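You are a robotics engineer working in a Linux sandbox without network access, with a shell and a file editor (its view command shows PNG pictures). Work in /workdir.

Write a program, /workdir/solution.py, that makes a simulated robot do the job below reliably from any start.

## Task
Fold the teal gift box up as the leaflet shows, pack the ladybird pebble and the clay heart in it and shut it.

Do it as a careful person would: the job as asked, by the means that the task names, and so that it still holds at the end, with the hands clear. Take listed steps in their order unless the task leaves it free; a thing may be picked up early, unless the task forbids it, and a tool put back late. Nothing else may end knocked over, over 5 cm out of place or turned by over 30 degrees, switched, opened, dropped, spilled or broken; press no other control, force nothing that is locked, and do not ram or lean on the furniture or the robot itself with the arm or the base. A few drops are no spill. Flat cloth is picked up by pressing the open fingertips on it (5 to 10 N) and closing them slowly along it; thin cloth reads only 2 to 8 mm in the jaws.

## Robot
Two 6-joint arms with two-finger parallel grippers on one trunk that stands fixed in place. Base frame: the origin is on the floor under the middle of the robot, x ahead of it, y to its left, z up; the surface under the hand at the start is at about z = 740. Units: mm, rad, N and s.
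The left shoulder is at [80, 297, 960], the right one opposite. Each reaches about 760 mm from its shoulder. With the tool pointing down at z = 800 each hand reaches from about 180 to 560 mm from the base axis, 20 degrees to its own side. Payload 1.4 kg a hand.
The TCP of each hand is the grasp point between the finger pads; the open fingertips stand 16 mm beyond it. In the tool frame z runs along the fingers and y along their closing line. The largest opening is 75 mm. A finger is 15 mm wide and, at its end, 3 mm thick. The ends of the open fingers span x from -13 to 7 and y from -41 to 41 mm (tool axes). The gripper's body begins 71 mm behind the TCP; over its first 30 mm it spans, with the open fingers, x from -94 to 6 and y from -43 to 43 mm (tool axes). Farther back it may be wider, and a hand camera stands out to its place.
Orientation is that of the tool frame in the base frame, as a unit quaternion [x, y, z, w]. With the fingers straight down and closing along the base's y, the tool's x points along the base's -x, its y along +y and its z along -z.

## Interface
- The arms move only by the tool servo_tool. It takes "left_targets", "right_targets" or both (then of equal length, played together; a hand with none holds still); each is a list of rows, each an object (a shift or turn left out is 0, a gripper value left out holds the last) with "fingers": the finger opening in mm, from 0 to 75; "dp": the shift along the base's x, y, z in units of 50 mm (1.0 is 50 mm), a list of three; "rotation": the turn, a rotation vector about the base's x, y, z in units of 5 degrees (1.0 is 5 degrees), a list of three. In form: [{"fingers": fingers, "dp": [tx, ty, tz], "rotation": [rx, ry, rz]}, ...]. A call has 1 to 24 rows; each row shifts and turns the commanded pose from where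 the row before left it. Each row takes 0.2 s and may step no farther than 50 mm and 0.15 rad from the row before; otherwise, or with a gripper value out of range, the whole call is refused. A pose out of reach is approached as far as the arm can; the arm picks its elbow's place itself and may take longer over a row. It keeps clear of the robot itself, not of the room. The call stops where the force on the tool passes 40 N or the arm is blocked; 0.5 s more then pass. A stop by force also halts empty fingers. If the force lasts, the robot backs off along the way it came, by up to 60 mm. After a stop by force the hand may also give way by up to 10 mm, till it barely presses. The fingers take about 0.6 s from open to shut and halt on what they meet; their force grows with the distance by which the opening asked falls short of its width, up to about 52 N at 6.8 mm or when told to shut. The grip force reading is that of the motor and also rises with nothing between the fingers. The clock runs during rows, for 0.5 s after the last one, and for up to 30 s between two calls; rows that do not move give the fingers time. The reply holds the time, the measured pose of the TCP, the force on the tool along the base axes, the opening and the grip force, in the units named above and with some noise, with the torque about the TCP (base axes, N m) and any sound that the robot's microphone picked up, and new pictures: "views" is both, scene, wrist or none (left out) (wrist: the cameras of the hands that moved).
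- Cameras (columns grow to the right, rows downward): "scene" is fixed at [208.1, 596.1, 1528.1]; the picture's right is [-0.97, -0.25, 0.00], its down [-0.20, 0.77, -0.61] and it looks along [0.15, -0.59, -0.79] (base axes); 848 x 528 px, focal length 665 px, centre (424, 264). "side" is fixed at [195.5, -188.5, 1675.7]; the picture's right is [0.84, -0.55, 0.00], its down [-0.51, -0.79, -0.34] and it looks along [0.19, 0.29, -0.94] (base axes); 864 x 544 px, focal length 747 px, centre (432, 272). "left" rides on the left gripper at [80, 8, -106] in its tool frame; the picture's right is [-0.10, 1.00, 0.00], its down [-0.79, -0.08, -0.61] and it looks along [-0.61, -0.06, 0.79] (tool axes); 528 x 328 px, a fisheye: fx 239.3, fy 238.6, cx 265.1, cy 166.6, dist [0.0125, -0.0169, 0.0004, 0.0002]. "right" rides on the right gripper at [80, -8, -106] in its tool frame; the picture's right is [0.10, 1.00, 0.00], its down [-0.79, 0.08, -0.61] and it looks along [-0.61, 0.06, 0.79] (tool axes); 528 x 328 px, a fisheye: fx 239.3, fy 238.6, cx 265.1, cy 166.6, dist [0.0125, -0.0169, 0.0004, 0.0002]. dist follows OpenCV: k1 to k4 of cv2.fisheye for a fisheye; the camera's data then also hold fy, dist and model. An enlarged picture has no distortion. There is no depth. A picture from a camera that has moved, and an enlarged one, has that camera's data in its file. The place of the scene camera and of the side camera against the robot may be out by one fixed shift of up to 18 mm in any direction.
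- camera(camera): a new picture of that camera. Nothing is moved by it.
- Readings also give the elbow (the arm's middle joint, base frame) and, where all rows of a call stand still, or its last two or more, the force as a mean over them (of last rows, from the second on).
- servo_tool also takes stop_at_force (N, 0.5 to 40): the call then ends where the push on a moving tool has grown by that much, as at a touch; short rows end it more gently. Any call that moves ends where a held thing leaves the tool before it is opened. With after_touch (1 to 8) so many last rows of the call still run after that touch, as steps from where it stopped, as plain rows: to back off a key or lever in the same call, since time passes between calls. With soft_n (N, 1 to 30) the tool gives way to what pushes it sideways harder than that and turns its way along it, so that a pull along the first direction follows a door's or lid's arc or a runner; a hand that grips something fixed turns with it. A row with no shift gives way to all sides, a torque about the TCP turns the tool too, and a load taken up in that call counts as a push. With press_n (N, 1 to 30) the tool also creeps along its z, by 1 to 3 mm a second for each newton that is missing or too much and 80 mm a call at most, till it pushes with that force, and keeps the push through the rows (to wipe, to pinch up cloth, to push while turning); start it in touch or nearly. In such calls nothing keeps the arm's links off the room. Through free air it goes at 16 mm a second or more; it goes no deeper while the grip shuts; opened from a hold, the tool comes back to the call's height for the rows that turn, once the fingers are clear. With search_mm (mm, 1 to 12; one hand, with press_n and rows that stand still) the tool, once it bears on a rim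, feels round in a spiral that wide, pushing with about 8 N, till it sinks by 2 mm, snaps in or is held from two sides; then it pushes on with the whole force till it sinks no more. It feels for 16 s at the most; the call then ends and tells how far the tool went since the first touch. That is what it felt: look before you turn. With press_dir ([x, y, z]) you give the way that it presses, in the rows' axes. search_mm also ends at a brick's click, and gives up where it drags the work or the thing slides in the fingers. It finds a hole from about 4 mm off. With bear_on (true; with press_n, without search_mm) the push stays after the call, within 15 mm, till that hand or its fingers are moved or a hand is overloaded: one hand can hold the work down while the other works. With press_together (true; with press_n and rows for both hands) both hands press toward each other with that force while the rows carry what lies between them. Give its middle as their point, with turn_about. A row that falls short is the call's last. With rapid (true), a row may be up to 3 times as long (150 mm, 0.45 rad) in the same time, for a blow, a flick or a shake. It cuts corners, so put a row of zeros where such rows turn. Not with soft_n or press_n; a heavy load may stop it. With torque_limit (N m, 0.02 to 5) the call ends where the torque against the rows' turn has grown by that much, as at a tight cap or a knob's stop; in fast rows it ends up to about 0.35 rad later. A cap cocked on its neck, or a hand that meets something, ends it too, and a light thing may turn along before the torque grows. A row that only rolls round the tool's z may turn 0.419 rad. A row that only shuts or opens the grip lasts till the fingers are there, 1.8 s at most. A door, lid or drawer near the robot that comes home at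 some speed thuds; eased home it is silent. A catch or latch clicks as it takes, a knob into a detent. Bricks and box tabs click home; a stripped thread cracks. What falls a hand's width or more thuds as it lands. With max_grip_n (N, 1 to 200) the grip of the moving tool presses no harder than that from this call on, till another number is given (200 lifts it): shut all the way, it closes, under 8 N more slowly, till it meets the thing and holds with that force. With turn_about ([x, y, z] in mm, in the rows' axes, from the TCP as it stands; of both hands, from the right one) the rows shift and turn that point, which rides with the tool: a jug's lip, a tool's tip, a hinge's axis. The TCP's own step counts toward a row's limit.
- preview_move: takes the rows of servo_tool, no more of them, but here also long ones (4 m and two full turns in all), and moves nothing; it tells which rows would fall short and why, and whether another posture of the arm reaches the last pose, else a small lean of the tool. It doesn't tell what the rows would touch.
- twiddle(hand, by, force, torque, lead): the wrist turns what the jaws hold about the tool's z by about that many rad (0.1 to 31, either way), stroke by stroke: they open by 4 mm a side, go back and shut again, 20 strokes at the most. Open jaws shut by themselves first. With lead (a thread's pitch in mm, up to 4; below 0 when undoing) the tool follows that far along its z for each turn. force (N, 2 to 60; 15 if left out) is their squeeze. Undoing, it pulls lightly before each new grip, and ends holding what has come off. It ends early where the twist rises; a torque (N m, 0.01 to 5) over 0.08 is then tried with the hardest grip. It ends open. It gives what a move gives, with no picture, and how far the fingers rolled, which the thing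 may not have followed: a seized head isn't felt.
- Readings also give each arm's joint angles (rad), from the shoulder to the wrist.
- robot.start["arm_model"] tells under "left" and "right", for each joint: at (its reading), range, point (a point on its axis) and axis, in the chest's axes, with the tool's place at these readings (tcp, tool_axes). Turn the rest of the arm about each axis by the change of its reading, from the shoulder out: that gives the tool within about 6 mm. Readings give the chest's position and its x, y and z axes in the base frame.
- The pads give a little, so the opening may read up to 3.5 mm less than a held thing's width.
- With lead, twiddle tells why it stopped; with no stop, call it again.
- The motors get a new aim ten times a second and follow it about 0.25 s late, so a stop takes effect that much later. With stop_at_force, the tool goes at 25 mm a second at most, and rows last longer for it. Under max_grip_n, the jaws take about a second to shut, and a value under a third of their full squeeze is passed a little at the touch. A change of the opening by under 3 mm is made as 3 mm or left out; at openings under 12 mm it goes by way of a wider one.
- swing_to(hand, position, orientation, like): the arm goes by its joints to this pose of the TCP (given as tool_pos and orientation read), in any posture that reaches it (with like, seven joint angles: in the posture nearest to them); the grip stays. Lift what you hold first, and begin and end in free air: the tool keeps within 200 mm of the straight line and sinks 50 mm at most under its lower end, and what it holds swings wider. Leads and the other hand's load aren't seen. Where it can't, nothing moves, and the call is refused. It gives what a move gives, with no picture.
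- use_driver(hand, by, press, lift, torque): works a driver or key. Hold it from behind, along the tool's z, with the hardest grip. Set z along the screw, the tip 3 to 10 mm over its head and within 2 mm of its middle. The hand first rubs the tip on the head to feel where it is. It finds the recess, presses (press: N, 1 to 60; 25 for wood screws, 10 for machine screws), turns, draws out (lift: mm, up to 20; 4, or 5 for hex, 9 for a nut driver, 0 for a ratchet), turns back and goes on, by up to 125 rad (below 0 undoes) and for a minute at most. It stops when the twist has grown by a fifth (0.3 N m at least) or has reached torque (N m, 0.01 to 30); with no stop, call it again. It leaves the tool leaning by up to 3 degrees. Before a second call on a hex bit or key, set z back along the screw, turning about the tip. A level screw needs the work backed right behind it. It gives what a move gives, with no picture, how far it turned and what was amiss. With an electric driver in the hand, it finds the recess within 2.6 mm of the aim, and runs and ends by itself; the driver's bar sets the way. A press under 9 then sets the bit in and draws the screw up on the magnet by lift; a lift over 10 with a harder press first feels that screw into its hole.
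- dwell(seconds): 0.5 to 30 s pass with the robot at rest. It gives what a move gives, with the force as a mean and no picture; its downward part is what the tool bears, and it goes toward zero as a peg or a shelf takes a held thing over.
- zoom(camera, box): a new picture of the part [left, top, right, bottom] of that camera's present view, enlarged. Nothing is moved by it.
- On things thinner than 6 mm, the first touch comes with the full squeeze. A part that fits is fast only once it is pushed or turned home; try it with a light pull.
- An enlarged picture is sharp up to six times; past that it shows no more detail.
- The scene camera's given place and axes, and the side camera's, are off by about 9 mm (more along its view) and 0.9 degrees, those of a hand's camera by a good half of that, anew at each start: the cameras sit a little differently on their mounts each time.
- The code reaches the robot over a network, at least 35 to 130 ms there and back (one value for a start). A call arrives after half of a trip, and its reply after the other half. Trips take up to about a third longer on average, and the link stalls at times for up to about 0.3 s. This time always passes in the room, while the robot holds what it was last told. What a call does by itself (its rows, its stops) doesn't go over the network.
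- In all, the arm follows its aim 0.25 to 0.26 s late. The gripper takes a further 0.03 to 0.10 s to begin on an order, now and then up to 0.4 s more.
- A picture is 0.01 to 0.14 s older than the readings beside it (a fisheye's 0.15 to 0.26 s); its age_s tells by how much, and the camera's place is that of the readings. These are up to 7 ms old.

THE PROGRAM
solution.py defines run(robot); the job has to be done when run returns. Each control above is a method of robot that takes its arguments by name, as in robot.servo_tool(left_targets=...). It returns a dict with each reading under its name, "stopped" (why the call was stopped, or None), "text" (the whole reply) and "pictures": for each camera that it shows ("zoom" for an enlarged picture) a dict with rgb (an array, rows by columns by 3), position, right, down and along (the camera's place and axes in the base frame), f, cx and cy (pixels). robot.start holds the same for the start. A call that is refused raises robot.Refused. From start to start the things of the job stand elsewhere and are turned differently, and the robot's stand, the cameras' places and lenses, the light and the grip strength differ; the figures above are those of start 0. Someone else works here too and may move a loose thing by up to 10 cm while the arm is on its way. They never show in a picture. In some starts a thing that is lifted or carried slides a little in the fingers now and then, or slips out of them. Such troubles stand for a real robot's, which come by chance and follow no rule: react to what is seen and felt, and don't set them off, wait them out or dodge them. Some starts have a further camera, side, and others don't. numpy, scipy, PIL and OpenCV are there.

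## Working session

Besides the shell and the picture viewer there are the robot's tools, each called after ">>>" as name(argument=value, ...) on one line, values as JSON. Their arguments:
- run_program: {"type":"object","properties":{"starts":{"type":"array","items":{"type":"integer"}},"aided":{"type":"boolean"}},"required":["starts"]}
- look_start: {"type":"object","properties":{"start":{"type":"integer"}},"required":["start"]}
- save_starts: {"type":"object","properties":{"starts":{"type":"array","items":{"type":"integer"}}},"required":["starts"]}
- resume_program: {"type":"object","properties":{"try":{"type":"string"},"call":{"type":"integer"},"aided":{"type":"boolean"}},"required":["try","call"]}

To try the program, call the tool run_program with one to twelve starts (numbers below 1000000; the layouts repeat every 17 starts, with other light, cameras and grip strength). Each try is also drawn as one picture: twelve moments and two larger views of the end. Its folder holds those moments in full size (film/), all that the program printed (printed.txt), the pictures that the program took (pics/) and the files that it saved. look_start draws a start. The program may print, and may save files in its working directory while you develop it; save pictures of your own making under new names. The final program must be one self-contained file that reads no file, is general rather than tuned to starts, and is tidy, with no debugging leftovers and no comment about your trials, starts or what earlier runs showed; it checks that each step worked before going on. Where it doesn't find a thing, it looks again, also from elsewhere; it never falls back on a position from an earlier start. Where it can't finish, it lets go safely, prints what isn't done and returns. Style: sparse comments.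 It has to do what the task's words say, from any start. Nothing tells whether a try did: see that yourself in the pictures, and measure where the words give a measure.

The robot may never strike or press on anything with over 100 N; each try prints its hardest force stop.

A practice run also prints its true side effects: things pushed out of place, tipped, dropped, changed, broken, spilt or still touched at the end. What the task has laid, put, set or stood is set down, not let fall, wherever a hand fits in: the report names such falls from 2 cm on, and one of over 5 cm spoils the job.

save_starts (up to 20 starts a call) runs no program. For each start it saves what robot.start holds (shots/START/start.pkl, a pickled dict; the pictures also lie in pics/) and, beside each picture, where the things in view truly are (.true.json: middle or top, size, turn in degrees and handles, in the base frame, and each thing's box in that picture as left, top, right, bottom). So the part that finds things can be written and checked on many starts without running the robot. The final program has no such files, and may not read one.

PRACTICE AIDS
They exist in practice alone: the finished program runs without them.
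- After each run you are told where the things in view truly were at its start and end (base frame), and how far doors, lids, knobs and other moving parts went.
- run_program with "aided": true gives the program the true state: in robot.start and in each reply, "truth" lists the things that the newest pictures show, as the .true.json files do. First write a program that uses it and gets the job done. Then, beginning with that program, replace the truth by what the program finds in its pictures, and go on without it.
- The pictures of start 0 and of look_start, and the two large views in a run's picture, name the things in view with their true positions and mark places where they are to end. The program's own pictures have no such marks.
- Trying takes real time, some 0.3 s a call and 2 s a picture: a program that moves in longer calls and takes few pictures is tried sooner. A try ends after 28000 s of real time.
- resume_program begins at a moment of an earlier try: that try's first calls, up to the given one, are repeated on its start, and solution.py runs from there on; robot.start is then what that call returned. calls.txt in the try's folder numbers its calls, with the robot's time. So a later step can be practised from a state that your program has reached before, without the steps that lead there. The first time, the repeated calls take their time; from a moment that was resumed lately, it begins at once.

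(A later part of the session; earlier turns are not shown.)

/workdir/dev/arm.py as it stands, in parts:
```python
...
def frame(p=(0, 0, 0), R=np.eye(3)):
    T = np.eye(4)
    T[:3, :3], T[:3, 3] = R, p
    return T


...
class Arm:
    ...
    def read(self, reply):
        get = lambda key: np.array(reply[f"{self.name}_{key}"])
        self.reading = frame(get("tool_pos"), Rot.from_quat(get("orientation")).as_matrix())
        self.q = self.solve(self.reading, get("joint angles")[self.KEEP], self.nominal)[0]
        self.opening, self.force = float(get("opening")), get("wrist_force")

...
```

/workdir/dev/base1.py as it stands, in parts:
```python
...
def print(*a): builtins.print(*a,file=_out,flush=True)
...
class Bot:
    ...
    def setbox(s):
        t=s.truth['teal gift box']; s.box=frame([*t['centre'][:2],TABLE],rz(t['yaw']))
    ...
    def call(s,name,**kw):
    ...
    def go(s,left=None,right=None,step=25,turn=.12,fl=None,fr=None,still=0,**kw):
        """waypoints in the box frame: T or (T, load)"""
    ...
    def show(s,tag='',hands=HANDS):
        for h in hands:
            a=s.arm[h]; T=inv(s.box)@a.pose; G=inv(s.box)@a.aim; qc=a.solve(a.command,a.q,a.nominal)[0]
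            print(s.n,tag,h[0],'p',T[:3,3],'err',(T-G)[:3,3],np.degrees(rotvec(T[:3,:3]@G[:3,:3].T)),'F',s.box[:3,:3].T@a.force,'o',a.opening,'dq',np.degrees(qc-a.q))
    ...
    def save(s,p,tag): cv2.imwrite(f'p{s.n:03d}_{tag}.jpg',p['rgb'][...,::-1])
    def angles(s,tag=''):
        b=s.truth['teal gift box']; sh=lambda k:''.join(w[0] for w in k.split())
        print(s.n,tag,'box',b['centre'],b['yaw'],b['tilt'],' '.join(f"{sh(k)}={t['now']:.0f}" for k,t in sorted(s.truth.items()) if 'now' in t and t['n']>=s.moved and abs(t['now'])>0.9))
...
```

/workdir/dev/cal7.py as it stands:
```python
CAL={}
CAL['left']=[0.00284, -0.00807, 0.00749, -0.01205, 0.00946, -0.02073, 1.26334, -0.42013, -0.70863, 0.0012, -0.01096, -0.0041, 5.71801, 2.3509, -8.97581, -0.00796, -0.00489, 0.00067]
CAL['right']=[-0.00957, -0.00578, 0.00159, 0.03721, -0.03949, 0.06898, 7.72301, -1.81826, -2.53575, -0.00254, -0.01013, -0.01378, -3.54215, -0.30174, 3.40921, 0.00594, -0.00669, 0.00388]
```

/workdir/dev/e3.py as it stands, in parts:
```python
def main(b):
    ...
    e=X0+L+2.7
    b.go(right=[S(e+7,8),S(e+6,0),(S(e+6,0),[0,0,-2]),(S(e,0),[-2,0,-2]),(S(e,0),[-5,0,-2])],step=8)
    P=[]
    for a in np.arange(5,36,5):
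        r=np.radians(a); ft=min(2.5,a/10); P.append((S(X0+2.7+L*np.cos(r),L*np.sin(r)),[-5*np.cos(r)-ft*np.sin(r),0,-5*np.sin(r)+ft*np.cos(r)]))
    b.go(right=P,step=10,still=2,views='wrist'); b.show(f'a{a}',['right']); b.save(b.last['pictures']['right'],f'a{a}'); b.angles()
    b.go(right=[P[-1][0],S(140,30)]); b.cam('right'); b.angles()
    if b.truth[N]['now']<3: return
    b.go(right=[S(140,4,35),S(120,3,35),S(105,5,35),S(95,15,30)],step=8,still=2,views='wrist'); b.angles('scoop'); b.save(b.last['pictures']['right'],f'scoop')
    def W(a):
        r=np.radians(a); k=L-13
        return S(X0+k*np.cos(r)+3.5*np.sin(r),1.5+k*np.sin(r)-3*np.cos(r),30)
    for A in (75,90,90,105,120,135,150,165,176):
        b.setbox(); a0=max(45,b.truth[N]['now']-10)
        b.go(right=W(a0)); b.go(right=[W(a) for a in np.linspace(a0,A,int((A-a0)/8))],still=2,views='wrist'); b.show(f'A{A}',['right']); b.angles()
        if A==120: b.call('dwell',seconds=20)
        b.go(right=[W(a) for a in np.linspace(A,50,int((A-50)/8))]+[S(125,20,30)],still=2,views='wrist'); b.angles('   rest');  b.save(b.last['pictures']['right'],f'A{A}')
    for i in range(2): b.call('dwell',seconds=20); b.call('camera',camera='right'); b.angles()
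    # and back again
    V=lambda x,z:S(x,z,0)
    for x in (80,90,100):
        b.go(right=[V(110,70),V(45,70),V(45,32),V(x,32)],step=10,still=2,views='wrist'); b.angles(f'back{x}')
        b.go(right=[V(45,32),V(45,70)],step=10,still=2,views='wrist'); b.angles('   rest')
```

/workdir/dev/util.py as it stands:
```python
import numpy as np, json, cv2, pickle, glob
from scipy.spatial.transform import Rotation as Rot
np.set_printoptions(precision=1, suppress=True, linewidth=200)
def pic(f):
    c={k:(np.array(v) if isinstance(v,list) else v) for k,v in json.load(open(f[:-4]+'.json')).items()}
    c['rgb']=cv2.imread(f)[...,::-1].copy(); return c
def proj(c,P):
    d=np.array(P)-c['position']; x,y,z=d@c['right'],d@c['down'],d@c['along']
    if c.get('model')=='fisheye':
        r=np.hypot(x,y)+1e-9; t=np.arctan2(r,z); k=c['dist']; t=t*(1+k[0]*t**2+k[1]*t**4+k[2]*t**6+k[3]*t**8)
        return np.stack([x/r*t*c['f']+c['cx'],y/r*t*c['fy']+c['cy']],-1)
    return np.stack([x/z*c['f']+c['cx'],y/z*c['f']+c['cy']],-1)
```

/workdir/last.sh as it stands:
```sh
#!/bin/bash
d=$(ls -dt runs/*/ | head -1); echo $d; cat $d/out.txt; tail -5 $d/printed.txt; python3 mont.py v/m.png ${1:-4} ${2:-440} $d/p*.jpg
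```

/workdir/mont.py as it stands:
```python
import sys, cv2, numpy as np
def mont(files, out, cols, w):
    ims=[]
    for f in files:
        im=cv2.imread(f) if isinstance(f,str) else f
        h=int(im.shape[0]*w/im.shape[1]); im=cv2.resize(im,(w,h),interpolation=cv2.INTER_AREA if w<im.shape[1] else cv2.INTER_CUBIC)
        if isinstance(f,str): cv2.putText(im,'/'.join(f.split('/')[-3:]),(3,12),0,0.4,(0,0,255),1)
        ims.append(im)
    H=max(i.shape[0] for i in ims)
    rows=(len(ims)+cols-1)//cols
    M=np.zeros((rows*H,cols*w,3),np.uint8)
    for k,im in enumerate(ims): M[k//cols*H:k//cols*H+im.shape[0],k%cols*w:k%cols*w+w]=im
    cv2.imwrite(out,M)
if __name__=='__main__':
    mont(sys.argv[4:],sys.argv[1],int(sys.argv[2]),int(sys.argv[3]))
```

```bash
cd /workdir && ./last.sh 4 400
```

```text
runs/015_start7/
5 a35 r p [117.9  76.9  23.7] err [-1.7  0.9 -2.2] [-0.1  0.8 -0. ] F [ 5.9  1.2 -0.7] o 0.0 dq [ 1.7 -0.8 -1.2 -3.2 -4.7  1.8]
5  box [364.0, -8.0, 742.0] -98.0 0 rbe=30
7  box [364.0, -8.0, 742.0] -98.0 0 rbe=10
8 scoop box [364.0, -8.0, 742.0] -98.0 0 rbe=8
10 A75 r p [115.4  77.3  22.7] err [23.7  1.3 -8.9] [-0.4 -4.2 -1. ] F [ 5.5  0.4 -0.1] o 0.0 dq [ 2.  -0.6 -0.7 -1.8 -3.3  1.9]
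10  box [364.0, -8.0, 742.0] -98.0 0 rbe=35
11    rest box [364.0, -8.0, 742.0] -98.0 0 rbe=14
13 A90 r p [84.3 75.2 33.2] err [ 0.8 -0.8 -0.3] [-0.1  0.   0.1] F [ 1.1 -0.7 -0.9] o 0.0 dq [ 0.3 -0.1 -0.5  0.2  0.4  0.5]
13  box [364.0, -8.0, 742.0] -98.0 0 rbe=14
14    rest box [364.0, -8.0, 742.0] -98.0 0 rbe=14
16 A90 r p [84.5 73.6 31.2] err [ 1.  -2.4 -2.3] [-0.4 -0.2 -0. ] F [ 0.3  0.2 -2. ] o 0.0 dq [ 0.2 -0.2 -0.8  0.4  0.1  0.2]
16  box [364.0, -8.0, 742.0] -98.0 0 rbe=14
17    rest box [364.0, -8.0, 742.0] -98.0 0 rbe=14
19 A105 r p [75.7 74.1 32.6] err [ 0.6 -1.9 -0.6] [-0.2  0.1  0.1] F [ 1.5 -1.8  0.5] o 0.0 dq [ 0.2  0.5 -0.9  0.1  0.4  0.3]
19  box [364.0, -8.0, 742.0] -98.0 0 rbe=14
20    rest box [364.0, -8.0, 742.0] -98.0 0 rbe=14
22 A120 r p [65.7 76.3 32.7] err [-1.3  0.3  2. ] [0.3 0.3 0.1] F [ 2.4 -2.9  1.7] o 0.0 dq [ 0.1  0.7 -0.7 -0.   0.3  0.2]
22  box [364.0, -8.0, 742.0] -98.0 0 rbe=14
24    rest box [364.0, -8.0, 742.0] -98.0 0 rbe=14
26 A135 r p [60.1 75.9 28.9] err [ 0.2 -0.1  2.7] [ 0.2 -0.   0.1] F [ 1.9 -2.4  1. ] o 0.0 dq [ 0.2  0.9 -0.6 -0.6  0.1  0.4]
26  box [364.0, -8.0, 742.0] -98.0 0 rbe=14
27    rest box [364.0, -8.0, 742.0] -98.0 0 rbe=14
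29 A150 r p [52.9 77.1 22.1] err [-1.2  1.1  2. ] [ 0.2  0.3 -0. ] F [ 2.3 -3.7  0.9] o 0.0 dq [ 0.2  0.5 -0.3 -0.4  0.4  0.2]
29  box [364.0, -8.0, 742.0] -98.0 0 rbe=14
30    rest box [364.0, -8.0, 742.0] -98.0 0 rbe=14
32 A165 r p [49.2 78.4 15.5] err [-0.8  2.4  2.8] [0.4 0.4 0.1] F [ 1.6 -1.3  1.8] o 0.0 dq [ 0.3  0.6 -0.2 -0.4  0.4  0.4]
32  box [364.0, -8.0, 742.0] -98.0 0 rbe=14
33    rest box [364.0, -8.0, 742.0] -98.0 0 rbe=14
35 A176 r p [47.4 76.   9. ] err [-0.9  0.   2.3] [0.1 0.1 0.3] F [ 1.5 -3.7  0.6] o 0.0 dq [ 0.1  0.6 -0.3 -0.7  0.3  0.4]
35  box [364.0, -8.0, 742.0] -98.0 0 rbe=14
36    rest box [364.0, -8.0, 742.0] -98.0 0 rbe=14
38  box [364.0, -8.0, 742.0] -98.0 0 rbe=14
40  box [364.0, -8.0, 742.0] -98.0 0 rbe=14
41 back80 box [364.0, -8.0, 742.0] -98.0 0 rbe=14
42    rest box [364.0, -8.0, 742.0] -98.0 0 rbe=14
44 back90 box [364.0, -8.0, 742.0] -98.0 0 rbe=14
45    rest box [364.0, -8.0, 742.0] -98.0 0 rbe=14
47 back100 box [364.0, -8.0, 742.0] -98.0 0 rbe=14
48    rest box [364.0, -8.0, 742.0] -98.0 0 rbe=14
```

```bash
cd /workdir && python3 mont.py v/m.png 3 560 runs/015_start7/p005* runs/015_start7/p008* runs/015_start7/p011*; python3 -c "
import pickle,numpy as np
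np.set_printoptions(precision=1,suppress=True)
L=pickle.load(open('runs/015_start7/log.pkl','rb'))
for l in L[3:10]: print(l['n'],l['arms']['right'][3][:3,3])
"
```

```text
4 [ 423.  -141.5  740.6]
5 [ 423.7 -135.4  763.7]
6 [ 417.7 -156.2  765.4]
7 [ 417.7 -156.2  765.4]
8 [ 423.6 -139.9  742.6]
9 [ 423.8 -138.8  753.1]
10 [ 424.5 -133.   762.7]
```

View /workdir/v/m.png

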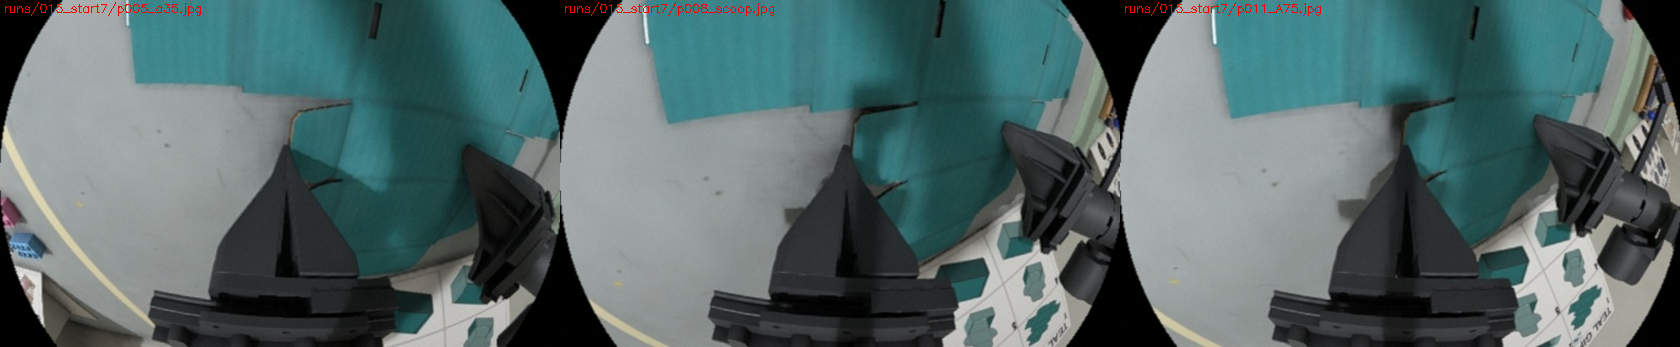

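```bash
cd /workdir && python3 - <<'EOF'
s=open('dev/e3.py').read()
i=s.index("    b.go(right=[S(140,4,35)"); j=s.index("    for i in range(2)")
s=s[:i]+'''    def W(a,f=2):
        r=np.radians(a); t=20
        F=[-f*np.sin(r),0,f*np.cos(r)]
        if a<=110: return S(X0+L*np.cos(r)+1.5*np.sin(r)+1,max(1,L*np.sin(r)-8),t),F
        k=L-8
        return S(X0+k*np.cos(r)+4*np.sin(r),1.5+k*np.sin(r)-2.5*np.cos(r),t),F
    for A in (50,70,90,90,105,120,135,150,165,176):
        b.setbox(); a0=b.truth[N]['now']; T=W(a0)[0]; T0=frame([10,0,0])@T
        b.go(right=[T0,T]); b.go(right=[W(a) for a in np.linspace(a0,A,int((A-a0)/8))],still=2,views='wrist'); b.show(f'A{A}',['right']); b.angles()
        if A==120: b.call('dwell',seconds=20)
        b.go(right=[W(a,0) for a in np.linspace(A,a0,int((A-a0)/8))]+[T0],still=2,views='wrist'); b.angles('   rest');  b.save(b.last['pictures']['right'],f'A{A}')
'''+s[j:]
open('dev/e3.py','w').write(s)
EOF
cat dev/arm.py dev/base1.py dev/cal7.py dev/e3.py > solution.py
```

```text
(no output)
```

>>> run_program(starts=[7], aided=true)

```text
start 7: the program ran to its end; ended at 160 s after 50 calls; force stops 0; side effects: gift box back is still touched; picture: runs/016_start7/film.png
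truly, at the start (base frame, mm): teal gift box middle [364.0, -8.0, 741.0], turned -98.0 degrees; ladybird pebble middle [286.0, 249.0, 751.0], turned -126.0 degrees; teal gift box inside top [368.0, -8.0, 743.0], turned -98.0 degrees; clay heart middle [290.0, -398.0, 748.0], turned -104.0 degrees; teal gift box right inner wall middle [340.0, -187.0, 741.0], turned to -0.0 degrees (shut 90.0, open 0.0); teal gift box right wall top middle [345.0, -154.0, 741.0], turned to -0.0 degrees (shut 90.0, open 0.0); teal gift box right outer wall middle [349.0, -121.0, 741.0], turned to -0.0 degrees (shut 90.0, open 0.0); teal gift box right back ear middle [428.0, -118.0, 741.0], turned to 0.0 degrees (shut 90.0, open 0.0); teal gift box right lid wing middle [507.0, -122.0, 741.0], turned to 0.0 degrees (shut 90.0, open 0.0); teal gift box right front ear middle [273.0, -98.0, 741.0], turned to -0.0 degrees (shut 90.0, open 0.0); teal gift box left front ear middle [300.0, 103.0, 741.0], turned to -0.0 degrees (shut 90.0, open 0.0); teal gift box front wall middle [286.0, 3.0, 741.0], turned to 0.0 degrees (shut 90.0, open 0.0); teal gift box back wall middle [443.0, -18.0, 741.0], turned to -0.0 degrees (shut 90.0, open 0.0); teal gift box left outer wall middle [379.0, 105.0, 741.0], turned to -0.0 degrees (shut 90.0, open 0.0); teal gift box left wall top middle [384.0, 139.0, 741.0], turned to -0.0 degrees (shut 90.0, open 0.0); teal gift box lid middle [520.0, -28.0, 741.0], turned to -0.0 degrees (shut 90.0, open 0.0)
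truly, at the end (base frame, mm): teal gift box middle [364.0, -8.0, 742.0], turned -98.0 degrees; ladybird pebble middle [286.0, 249.0, 751.0], turned -126.0 degrees; teal gift box inside top [368.0, -8.0, 743.0], turned -98.0 degrees; clay heart middle [290.0, -398.0, 748.0], turned -104.0 degrees; teal gift box back wall middle [443.0, -18.0, 741.0], turned to -0.0 degrees (shut 90.0, open 0.0); teal gift box left back ear middle [455.0, 82.0, 742.0], turned to 0.0 degrees (shut 90.0, open 0.0); teal gift box right back ear middle [430.0, -102.0, 762.0], turned to 75.8 degrees (shut 90.0, open 0.0); teal gift box lid middle [520.0, -29.0, 741.0], turned to 0.0 degrees (shut 90.0, open 0.0); teal gift box left lid wing middle [532.0, 65.0, 742.0], turned to 0.0 degrees (shut 90.0, open 0.0); teal gift box left outer wall middle [379.0, 105.0, 742.0], turned to 0.0 degrees (shut 90.0, open 0.0); teal gift box right lid wing middle [507.0, -122.0, 742.0], turned to 0.0 degrees (shut 90.0, open 0.0); teal gift box right outer wall middle [349.0, -121.0, 742.0], turned to -0.0 degrees (shut 90.0, open 0.0); teal gift box left wall top middle [384.0, 139.0, 742.0], turned to -0.0 degrees (shut 90.0, open 0.0); teal gift box right wall top middle [345.0, -154.0, 742.0], turned to -0.0 degrees (shut 90.0, open 0.0); teal gift box tuck flap middle [594.0, -38.0, 742.0], turned to -0.0 degrees (shut 90.0, open 0.0); teal gift box front wall middle [286.0, 3.0, 742.0], turned to -0.0 degrees (shut 90.0, open 0.0)
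truly, parts that move: teal gift box right inner wall turns from 90 (shut) to 0 (open) degrees: -0 at the start, -0 to -0 on the way, 0 at the end; teal gift box right wall top turns from 90 (shut) to 0 (open) degrees: -0 at the start, -0 to -0 on the way, -0 at the end; teal gift box right outer wall turns from 90 (shut) to 0 (open) degrees: -0 at the start, -0 to -0 on the way, -0 at the end; teal gift box right back ear turns from 90 (shut) to 0 (open) degrees: 0 at the start, 0 to 172 on the way, 75.8 at the end; teal gift box right lid wing turns from 90 (shut) to 0 (open) degrees: 0 at the start, 0 to 0 on the way, 0 at the end; teal gift box right front ear turns from 90 (shut) to 0 (open) degrees: -0 at the start, -0 to -0 on the way, -0 at the end; teal gift box left front ear turns from 90 (shut) to 0 (open) degrees: -0 at the start, -0 to -0 on the way, -0 at the end; teal gift box front wall turns from 90 (shut) to 0 (open) degrees: 0 at the start, 0 to 0 on the way, -0 at the end
```

```bash
cd /workdir && ./last.sh 4 400
```

```text
runs/016_start7/
5 a35 r p [117.9  76.9  23.7] err [-1.7  0.9 -2.2] [-0.1  0.8 -0. ] F [ 5.9  1.2 -0.7] o 0.0 dq [ 1.7 -0.8 -1.2 -3.2 -4.7  1.8]
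5  box [364.0, -8.0, 742.0] -98.0 0 rbe=30
7  box [364.0, -8.0, 742.0] -98.0 0 rbe=10
9 A50 r p [112.3  78.9  27.7] err [1.2 2.9 1.2] [ 0.2  0.  -0. ] F [ 3.6  0.7 -1.9] o 0.0 dq [ 0.8 -0.9 -0.3 -0.8 -1.8  1. ]
9  box [364.0, -8.0, 742.0] -98.0 0 rbe=44
10    rest box [364.0, -8.0, 742.0] -98.0 0 rbe=20
12 A70 r p [96.3 74.9 35.9] err [-1.5 -1.1  1.6] [-0.3  0.8  0.2] F [ 1.4  1.  -1. ] o 0.0 dq [ 0.7 -0.5 -0.8 -0.9 -0.9  0.9]
12  box [364.0, -8.0, 742.0] -98.0 0 rbe=69
13    rest box [364.0, -8.0, 742.0] -98.0 0 rbe=33
15 A90 r p [77.3 76.1 41.9] err [-5.2  0.1  4.9] [0.4 1.4 0.4] F [ 3.3 -4.5  1. ] o 0.0 dq [ 0.5  0.9 -0.9 -0.4 -0.4  0.8]
15  box [364.0, -8.0, 742.0] -98.0 0 rbe=96
16    rest box [364.0, -8.0, 742.0] -98.0 0 rbe=48
18 A90 r p [76.3 76.4 41.1] err [-6.2  0.4  4.1] [0.3 1.5 0.3] F [ 2.2 -3.8  0.2] o 0.0 dq [ 0.4  0.6 -0.7 -0.4 -0.3  0.6]
18  box [364.0, -8.0, 742.0] -98.0 0 rbe=98
19    rest box [364.0, -8.0, 742.0] -98.0 0 rbe=51
21 A105 r p [65.7 76.9 38.8] err [-5.1  0.9  3.3] [0.3 1.5 0.3] F [ 2.4 -2.2  1.5] o 0.0 dq [ 0.6  0.7 -0.8 -0.2  0.   0.7]
21  box [364.0, -8.0, 742.0] -98.0 0 rbe=113
22    rest box [364.0, -8.0, 742.0] -98.0 0 rbe=58
24 A120 r p [60.1 77.2 37.7] err [-4.8  1.3  2.9] [0.6 1.2 0.2] F [ 3.9 -3.8  0.6] o 0.0 dq [ 0.4  0.9 -0.7  0.1 -0.   0.5]
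24  box [364.0, -8.0, 742.0] -98.0 0 rbe=121
26    rest box [364.0, -8.0, 742.0] -98.0 0 rbe=72
28 A135 r p [52.5 76.5 31.4] err [-4.1  0.5  1.9] [0.2 1.  0.4] F [ 3.3 -2.4  1.4] o 0.0 dq [ 0.4  0.8 -0.3 -0.9  0.4  0.6]
28  box [364.0, -8.0, 742.0] -98.0 0 rbe=135
29    rest box [364.0, -8.0, 742.0] -98.0 0 rbe=76
31 A150 r p [46.2 76.6 22.8] err [-3.7  0.6  0.7] [0.4 0.8 0.5] F [ 3.3 -3.   2.2] o 0.0 dq [ 0.3  0.8 -0.3 -0.4  0.8  0.6]
31  box [364.0, -8.0, 742.0] -98.0 0 rbe=150
32    rest box [364.0, -8.0, 742.0] -98.0 0 rbe=82
34 A165 r p [43.3 76.9 13.2] err [-2.   0.9 -0.3] [0.6 0.6 0.3] F [ 1.6 -1.   3. ] o 0.0 dq [ 0.2  1.  -0.6  0.4  0.9  0.4]
34  box [364.0, -8.0, 742.0] -98.0 0 rbe=164
35    rest box [364.0, -8.0, 742.0] -98.0 0 rbe=89
37 A176 r p [42.7 76.9  8. ] err [-0.6  0.9  1.4] [0.6 0.2 0.2] F [ 1.6 -2.1  2.7] o 0.0 dq [ 0.2  1.4 -0.5  0.2  1.   0.3]
37  box [364.0, -8.0, 742.0] -98.0 0 rbe=172
38    rest box [364.0, -8.0, 742.0] -98.0 0 rbe=96
40  box [364.0, -8.0, 742.0] -98.0 0 rbe=96
42  box [364.0, -8.0, 742.0] -98.0 0 rbe=96
43 back80 box [364.0, -8.0, 742.0] -98.0 0 rbe=84
44    rest box [364.0, -8.0, 742.0] -98.0 0 rbe=84
46 back90 box [364.0, -8.0, 742.0] -98.0 0 rbe=63
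47    rest box [364.0, -8.0, 742.0] -98.0 0 rbe=76
49 back100 box [364.0, -8.0, 742.0] -98.0 0 rbe=51
50    rest box [364.0, -8.0, 742.0] -98.0 0 rbe=76
```

```bash
cd /workdir
cat > t8.py <<'EOF'
import sys; sys.path.insert(0,'dev')
from util import *
from mont import mont
ims=[]
xs=np.arange(900,0,-2.5); ys=np.arange(550,-550,-2.5)
P=np.stack([*np.meshgrid(xs,ys,indexing='ij'),np.full((len(xs),len(ys)),741.)],-1)
for s in range(17):
    c=pic(f'shots/{s}/pics/000_scene.png'); uv=proj(c,P).astype('f4')
    im=cv2.remap(c['rgb'][...,::-1],uv[...,0],uv[...,1],cv2.INTER_LINEAR).copy()
    for x in range(100,900,100): cv2.line(im,(0,int((900-x)/2.5)),(440,int((900-x)/2.5)),(0,255,255) if x==400 else (90,90,90),1)
    cv2.line(im,(220,0),(220,360),(0,255,255),1); cv2.putText(im,str(s),(5,25),0,.9,(0,0,255),2); ims.append(im)
mont(ims,'v/m.png',5,400)
EOF
python3 t8.py; python3 -c "
import pickle,numpy as np
np.set_printoptions(precision=3,suppress=True)
s=pickle.load(open('shots/7/start.pkl','rb'))
for k,v in s['arm_model']['left'].items(): print(k,np.array(v))
print(s.keys())"
```

```text
at [0.722 0.207 0.    1.442 1.488 1.563 0.72 ]
range [[-2.583  3.019]
 [-1.536  2.059]
 [ 0.     0.   ]
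 [ 0.035  3.054]
 [-1.536  1.536]
 [ 0.035  3.107]
 [-2.059  2.059]]
point [[ 60.  300.  -40.9]
 [ 75.  286.8   0. ]
 [ 75.  286.8   0. ]
 [115.7 250.9 258.4]
 [302.5  86.2 298.9]
 [332.3  60.  225.1]
 [302.6  85.8 189.6]]
axis [[ 0.     0.    -1.   ]
 [ 0.661  0.75   0.   ]
 [ 0.     0.     0.   ]
 [ 0.661  0.75   0.   ]
 [ 0.661  0.75   0.   ]
 [ 0.75  -0.661  0.004]
 [ 0.003  0.009  1.   ]]
slides [False False False False False False False]
tcp [258.3  84.8  58.7]
tool_axes [[-1.     0.003  0.003]
 [ 0.003  1.    -0.009]
 [-0.003 -0.009 -1.   ]]
dict_keys(['stopped', 'text', 'time', 'left_tool_pos', 'left_orientation', 'left_wrist_force', 'left_moment', 'left_opening', 'left_gripper_force', 'left_joint angles', 'left_elbow', 'right_tool_pos', 'right_orientation', 'right_wrist_force', 'right_moment', 'right_opening', 'right_gripper_force', 'right_joint angles', 'right_elbow', 'chest position', 'chest axes', 'pictures', 'arm_model'])
```

View /workdir/v/m.png

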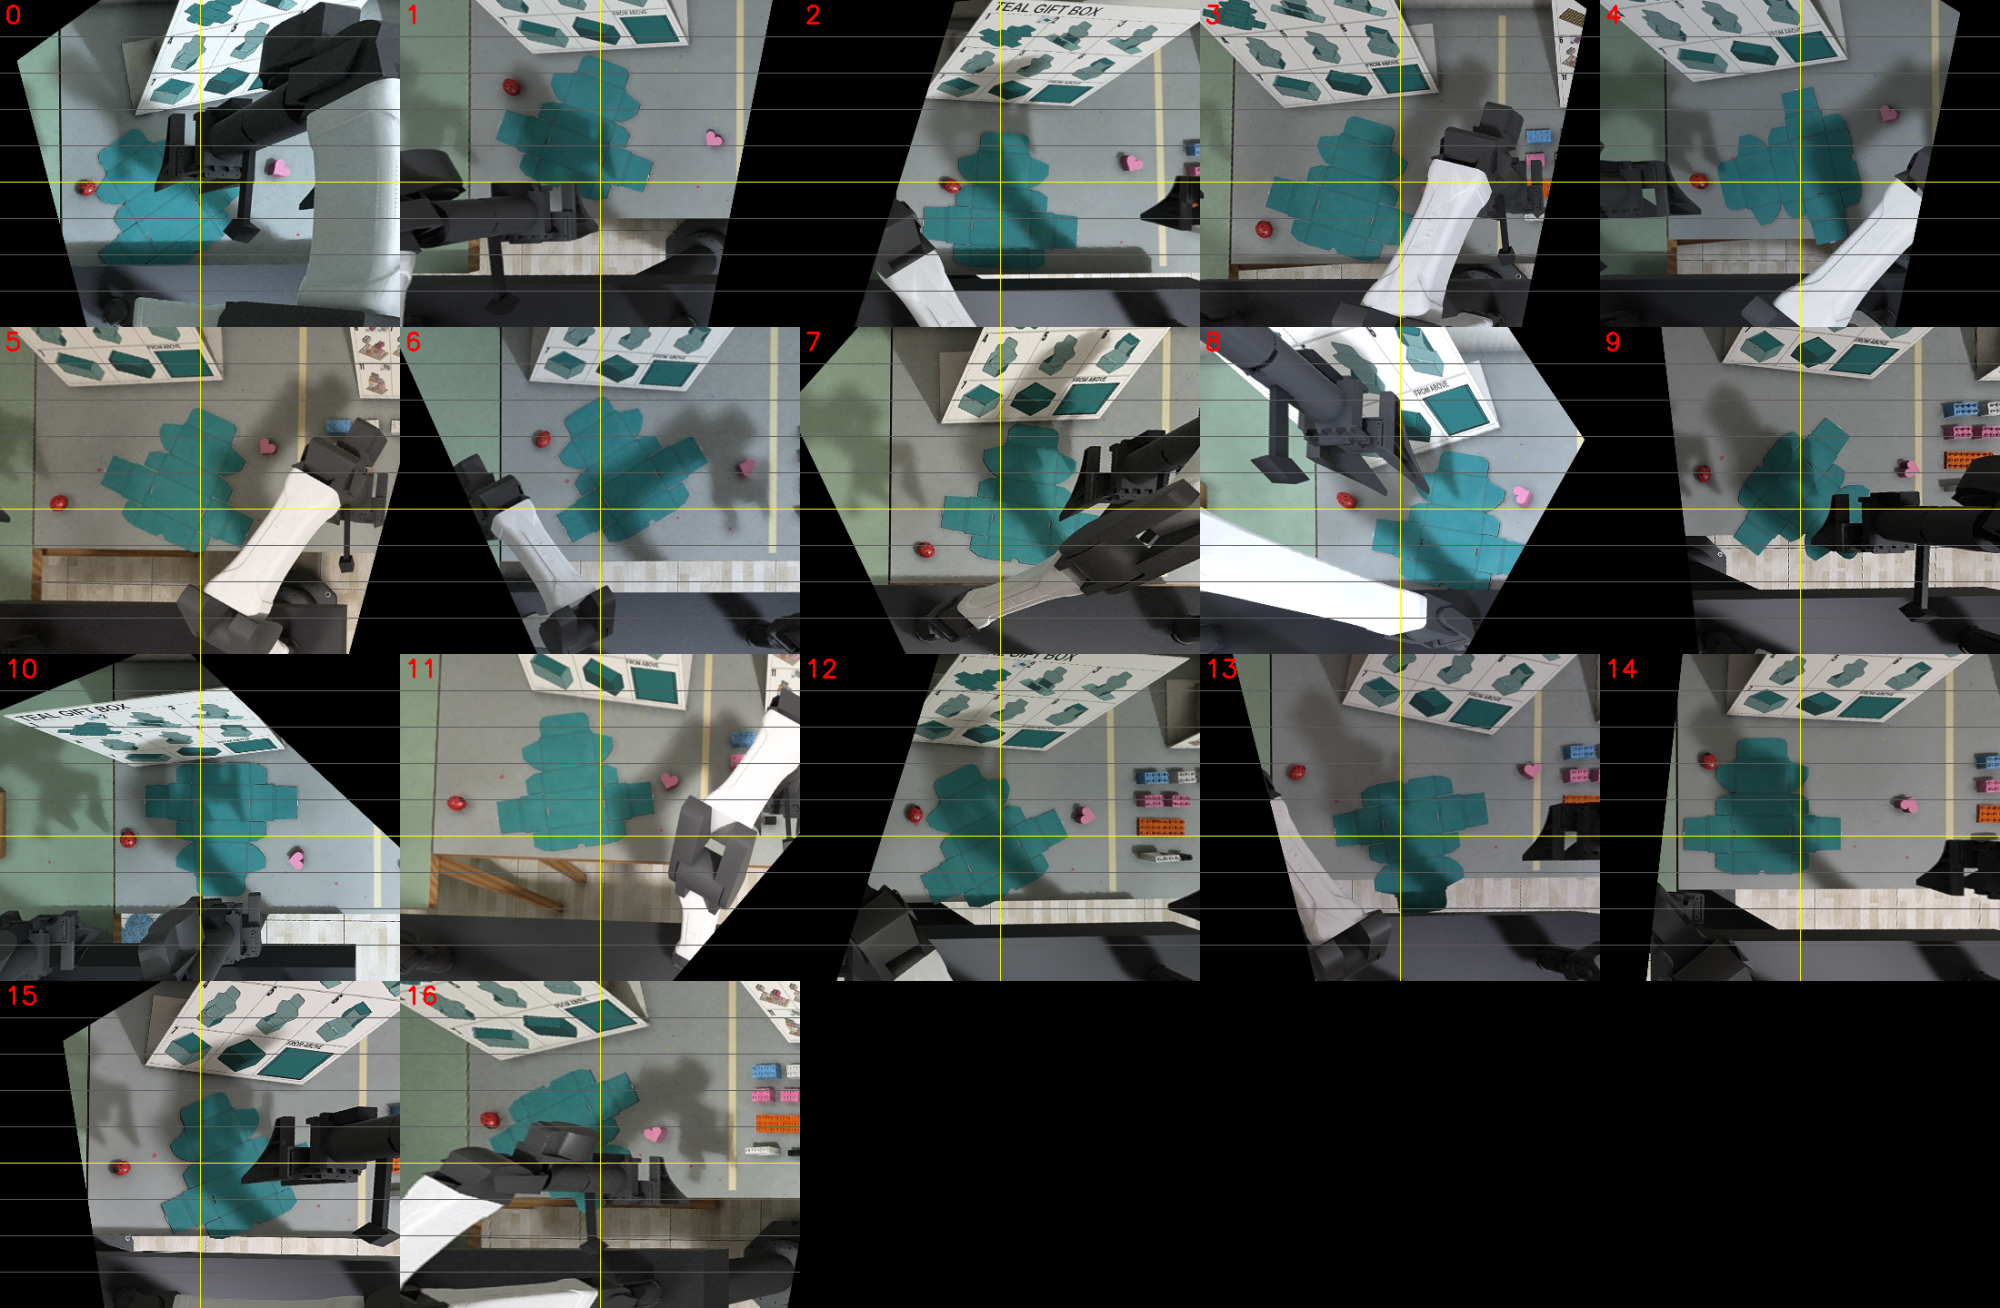

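```bash
cd /workdir && python3 - <<'EOF'
s=open('dev/e3.py').read()
i=s.index("    for A in (50,70")
s=s[:i]+'''    def fold(A,D):
        a0=b.truth[N]['now']; T=W(a0)[0]; T0=frame([10,0,0])@T
        b.go(right=[T0,T]); b.go(right=[W(a,.8) for a in np.linspace(a0,A,max(2,int((A-a0)/8)))],still=2,views='wrist'); m=b.truth[N]['now']
        for k in range(D//10): b.call('dwell',seconds=10)
        b.go(right=[W(a,0) for a in np.linspace(A,a0,max(2,int((A-a0)/8)))]+[T0],still=2,views='wrist'); print('fold',m,'for',D,'rest',b.truth[N]['now'])
    V=lambda x,z:S(x,z,0)
    def back(A,D):
        a0=b.truth[N]['now']+20; U=lambda a:V(X0+33*np.cos(np.radians(a))-4*np.sin(np.radians(a)),1.5+33*np.sin(np.radians(a))+2*np.cos(np.radians(a)))
        P=[U(a) for a in np.linspace(a0,A,int((a0-A)/8))]
        b.go(right=[V(120,70),V(60,70)]+P,step=15,still=2,views='wrist'); m=b.truth[N]['now']
        for k in range(D//10): b.call('dwell',seconds=10)
        b.go(right=P[::-1]+[V(60,70),V(135,70)],step=15,still=2,views='wrist'); print('back',m,'for',D,'rest',b.truth[N]['now'])
    for D in (0,10,20,30,60,120): fold(90,D)
    back(30,0); back(0,0); fold(90,0); fold(170,20); back(50,0); back(0,0); back(0,20); fold(90,0)
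'''
open('dev/e3.py','w').write(s)
EOF
cat dev/arm.py dev/base1.py dev/cal7.py dev/e3.py > solution.py
```

```text
(no output)
```

>>> run_program(starts=[7], aided=true)

```text
start 7: the program ran to its end; ended at 405 s after 72 calls; force stops 0; side effects: gift box back is still touched; picture: runs/017_start7/film.png
truly, at the start (base frame, mm): teal gift box middle [364.0, -8.0, 741.0], turned -98.0 degrees; ladybird pebble middle [286.0, 249.0, 751.0], turned -126.0 degrees; teal gift box inside top [368.0, -8.0, 743.0], turned -98.0 degrees; clay heart middle [290.0, -398.0, 748.0], turned -104.0 degrees; teal gift box right inner wall middle [340.0, -187.0, 741.0], turned to -0.0 degrees (shut 90.0, open 0.0); teal gift box right wall top middle [345.0, -154.0, 741.0], turned to -0.0 degrees (shut 90.0, open 0.0); teal gift box right outer wall middle [349.0, -121.0, 741.0], turned to -0.0 degrees (shut 90.0, open 0.0); teal gift box right back ear middle [428.0, -118.0, 741.0], turned to 0.0 degrees (shut 90.0, open 0.0); teal gift box right lid wing middle [507.0, -122.0, 741.0], turned to 0.0 degrees (shut 90.0, open 0.0); teal gift box right front ear middle [273.0, -98.0, 741.0], turned to -0.0 degrees (shut 90.0, open 0.0); teal gift box left front ear middle [300.0, 103.0, 741.0], turned to -0.0 degrees (shut 90.0, open 0.0); teal gift box front wall middle [286.0, 3.0, 741.0], turned to 0.0 degrees (shut 90.0, open 0.0); teal gift box back wall middle [443.0, -18.0, 741.0], turned to -0.0 degrees (shut 90.0, open 0.0); teal gift box left outer wall middle [379.0, 105.0, 741.0], turned to -0.0 degrees (shut 90.0, open 0.0); teal gift box left wall top middle [384.0, 139.0, 741.0], turned to -0.0 degrees (shut 90.0, open 0.0);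 teal gift box lid middle [520.0, -28.0, 741.0], turned to -0.0 degrees (shut 90.0, open 0.0)
truly, at the end (base frame, mm): teal gift box middle [364.0, -8.0, 742.0], turned -98.0 degrees; ladybird pebble middle [286.0, 249.0, 751.0], turned -126.0 degrees; teal gift box inside top [368.0, -8.0, 743.0], turned -98.0 degrees; clay heart middle [290.0, -398.0, 748.0], turned -104.0 degrees; teal gift box right back ear middle [429.0, -111.0, 758.0], turned to 50.6 degrees (shut 90.0, open 0.0); teal gift box back wall middle [443.0, -18.0, 741.0], turned to -0.0 degrees (shut 90.0, open 0.0); teal gift box left back ear middle [455.0, 82.0, 742.0], turned to 0.1 degrees (shut 90.0, open 0.0); teal gift box right wall top middle [345.0, -154.0, 742.0], turned to -0.0 degrees (shut 90.0, open 0.0); teal gift box right outer wall middle [349.0, -121.0, 742.0], turned to -0.0 degrees (shut 90.0, open 0.0); teal gift box lid middle [520.0, -28.0, 742.0], turned to 0.0 degrees (shut 90.0, open 0.0); teal gift box right inner wall middle [340.0, -187.0, 742.0], turned to 0.0 degrees (shut 90.0, open 0.0); teal gift box right lid wing middle [507.0, -122.0, 742.0], turned to 0.0 degrees (shut 90.0, open 0.0); teal gift box left lid wing middle [532.0, 65.0, 742.0], turned to 0.0 degrees (shut 90.0, open 0.0); teal gift box left outer wall middle [379.0, 105.0, 742.0], turned to 0.0 degrees (shut 90.0, open 0.0); teal gift box left wall top middle [384.0, 139.0, 742.0], turned to -0.0 degrees (shut 90.0, open 0.0); teal gift box right front ear middle [273.0, -98.0, 742.0], turned to -0.0 degrees (shut 90.0, open 0.0)
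truly, parts that move: teal gift box right inner wall turns from 90 (shut) to 0 (open) degrees: -0 at the start, -0 to -0 on the way, 0 at the end; teal gift box right wall top turns from 90 (shut) to 0 (open) degrees: -0 at the start, -0 to -0 on the way, -0 at the end; teal gift box right outer wall turns from 90 (shut) to 0 (open) degrees: -0 at the start, -0 to -0 on the way, -0 at the end; teal gift box right back ear turns from 90 (shut) to 0 (open) degrees: 0 at the start, 0 to 165.8 on the way, 50.6 at the end; teal gift box right lid wing turns from 90 (shut) to 0 (open) degrees: 0 at the start, 0 to 0 on the way, 0 at the end; teal gift box right front ear turns from 90 (shut) to 0 (open) degrees: -0 at the start, -0 to -0 on the way, -0 at the end; teal gift box left front ear turns from 90 (shut) to 0 (open) degrees: -0 at the start, -0 to -0 on the way, -0 at the end; teal gift box front wall turns from 90 (shut) to 0 (open) degrees: 0 at the start, 0 to 0 on the way, 0 at the end
```

```bash
cd /workdir && ./last.sh 4 400
```

```text
runs/017_start7/
5 a35 r p [90.3 76.9 27.2] err [-29.2   0.9   1.4] [0.7 6.  0.8] F [ 0.9 -0.5 -1.9] o 0.0 dq [ 0.1 -0.5 -1.2 -0.1 -0.5  0.8]
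5  box [364.0, -8.0, 742.0] -98.0 0 rbe=8
7  box [364.0, -8.0, 742.0] -98.0 0 rbe=8
fold 81.6 for 0 rest 40.4
fold 86.8 for 10 rest 50.0
fold 89.8 for 20 rest 52.1
fold 89.7 for 30 rest 52.1
fold 89.3 for 60 rest 52.1
fold 90.6 for 120 rest 52.6
back 24.3 for 0 rest 40.5
back 6.9 for 0 rest 23.8
fold 87.5 for 0 rest 42.1
fold 165.8 for 20 rest 99.8
back 49.2 for 0 rest 78.2
back 6.5 for 0 rest 36.0
back 7.5 for 20 rest 31.5
fold 94.0 for 0 rest 50.6
```

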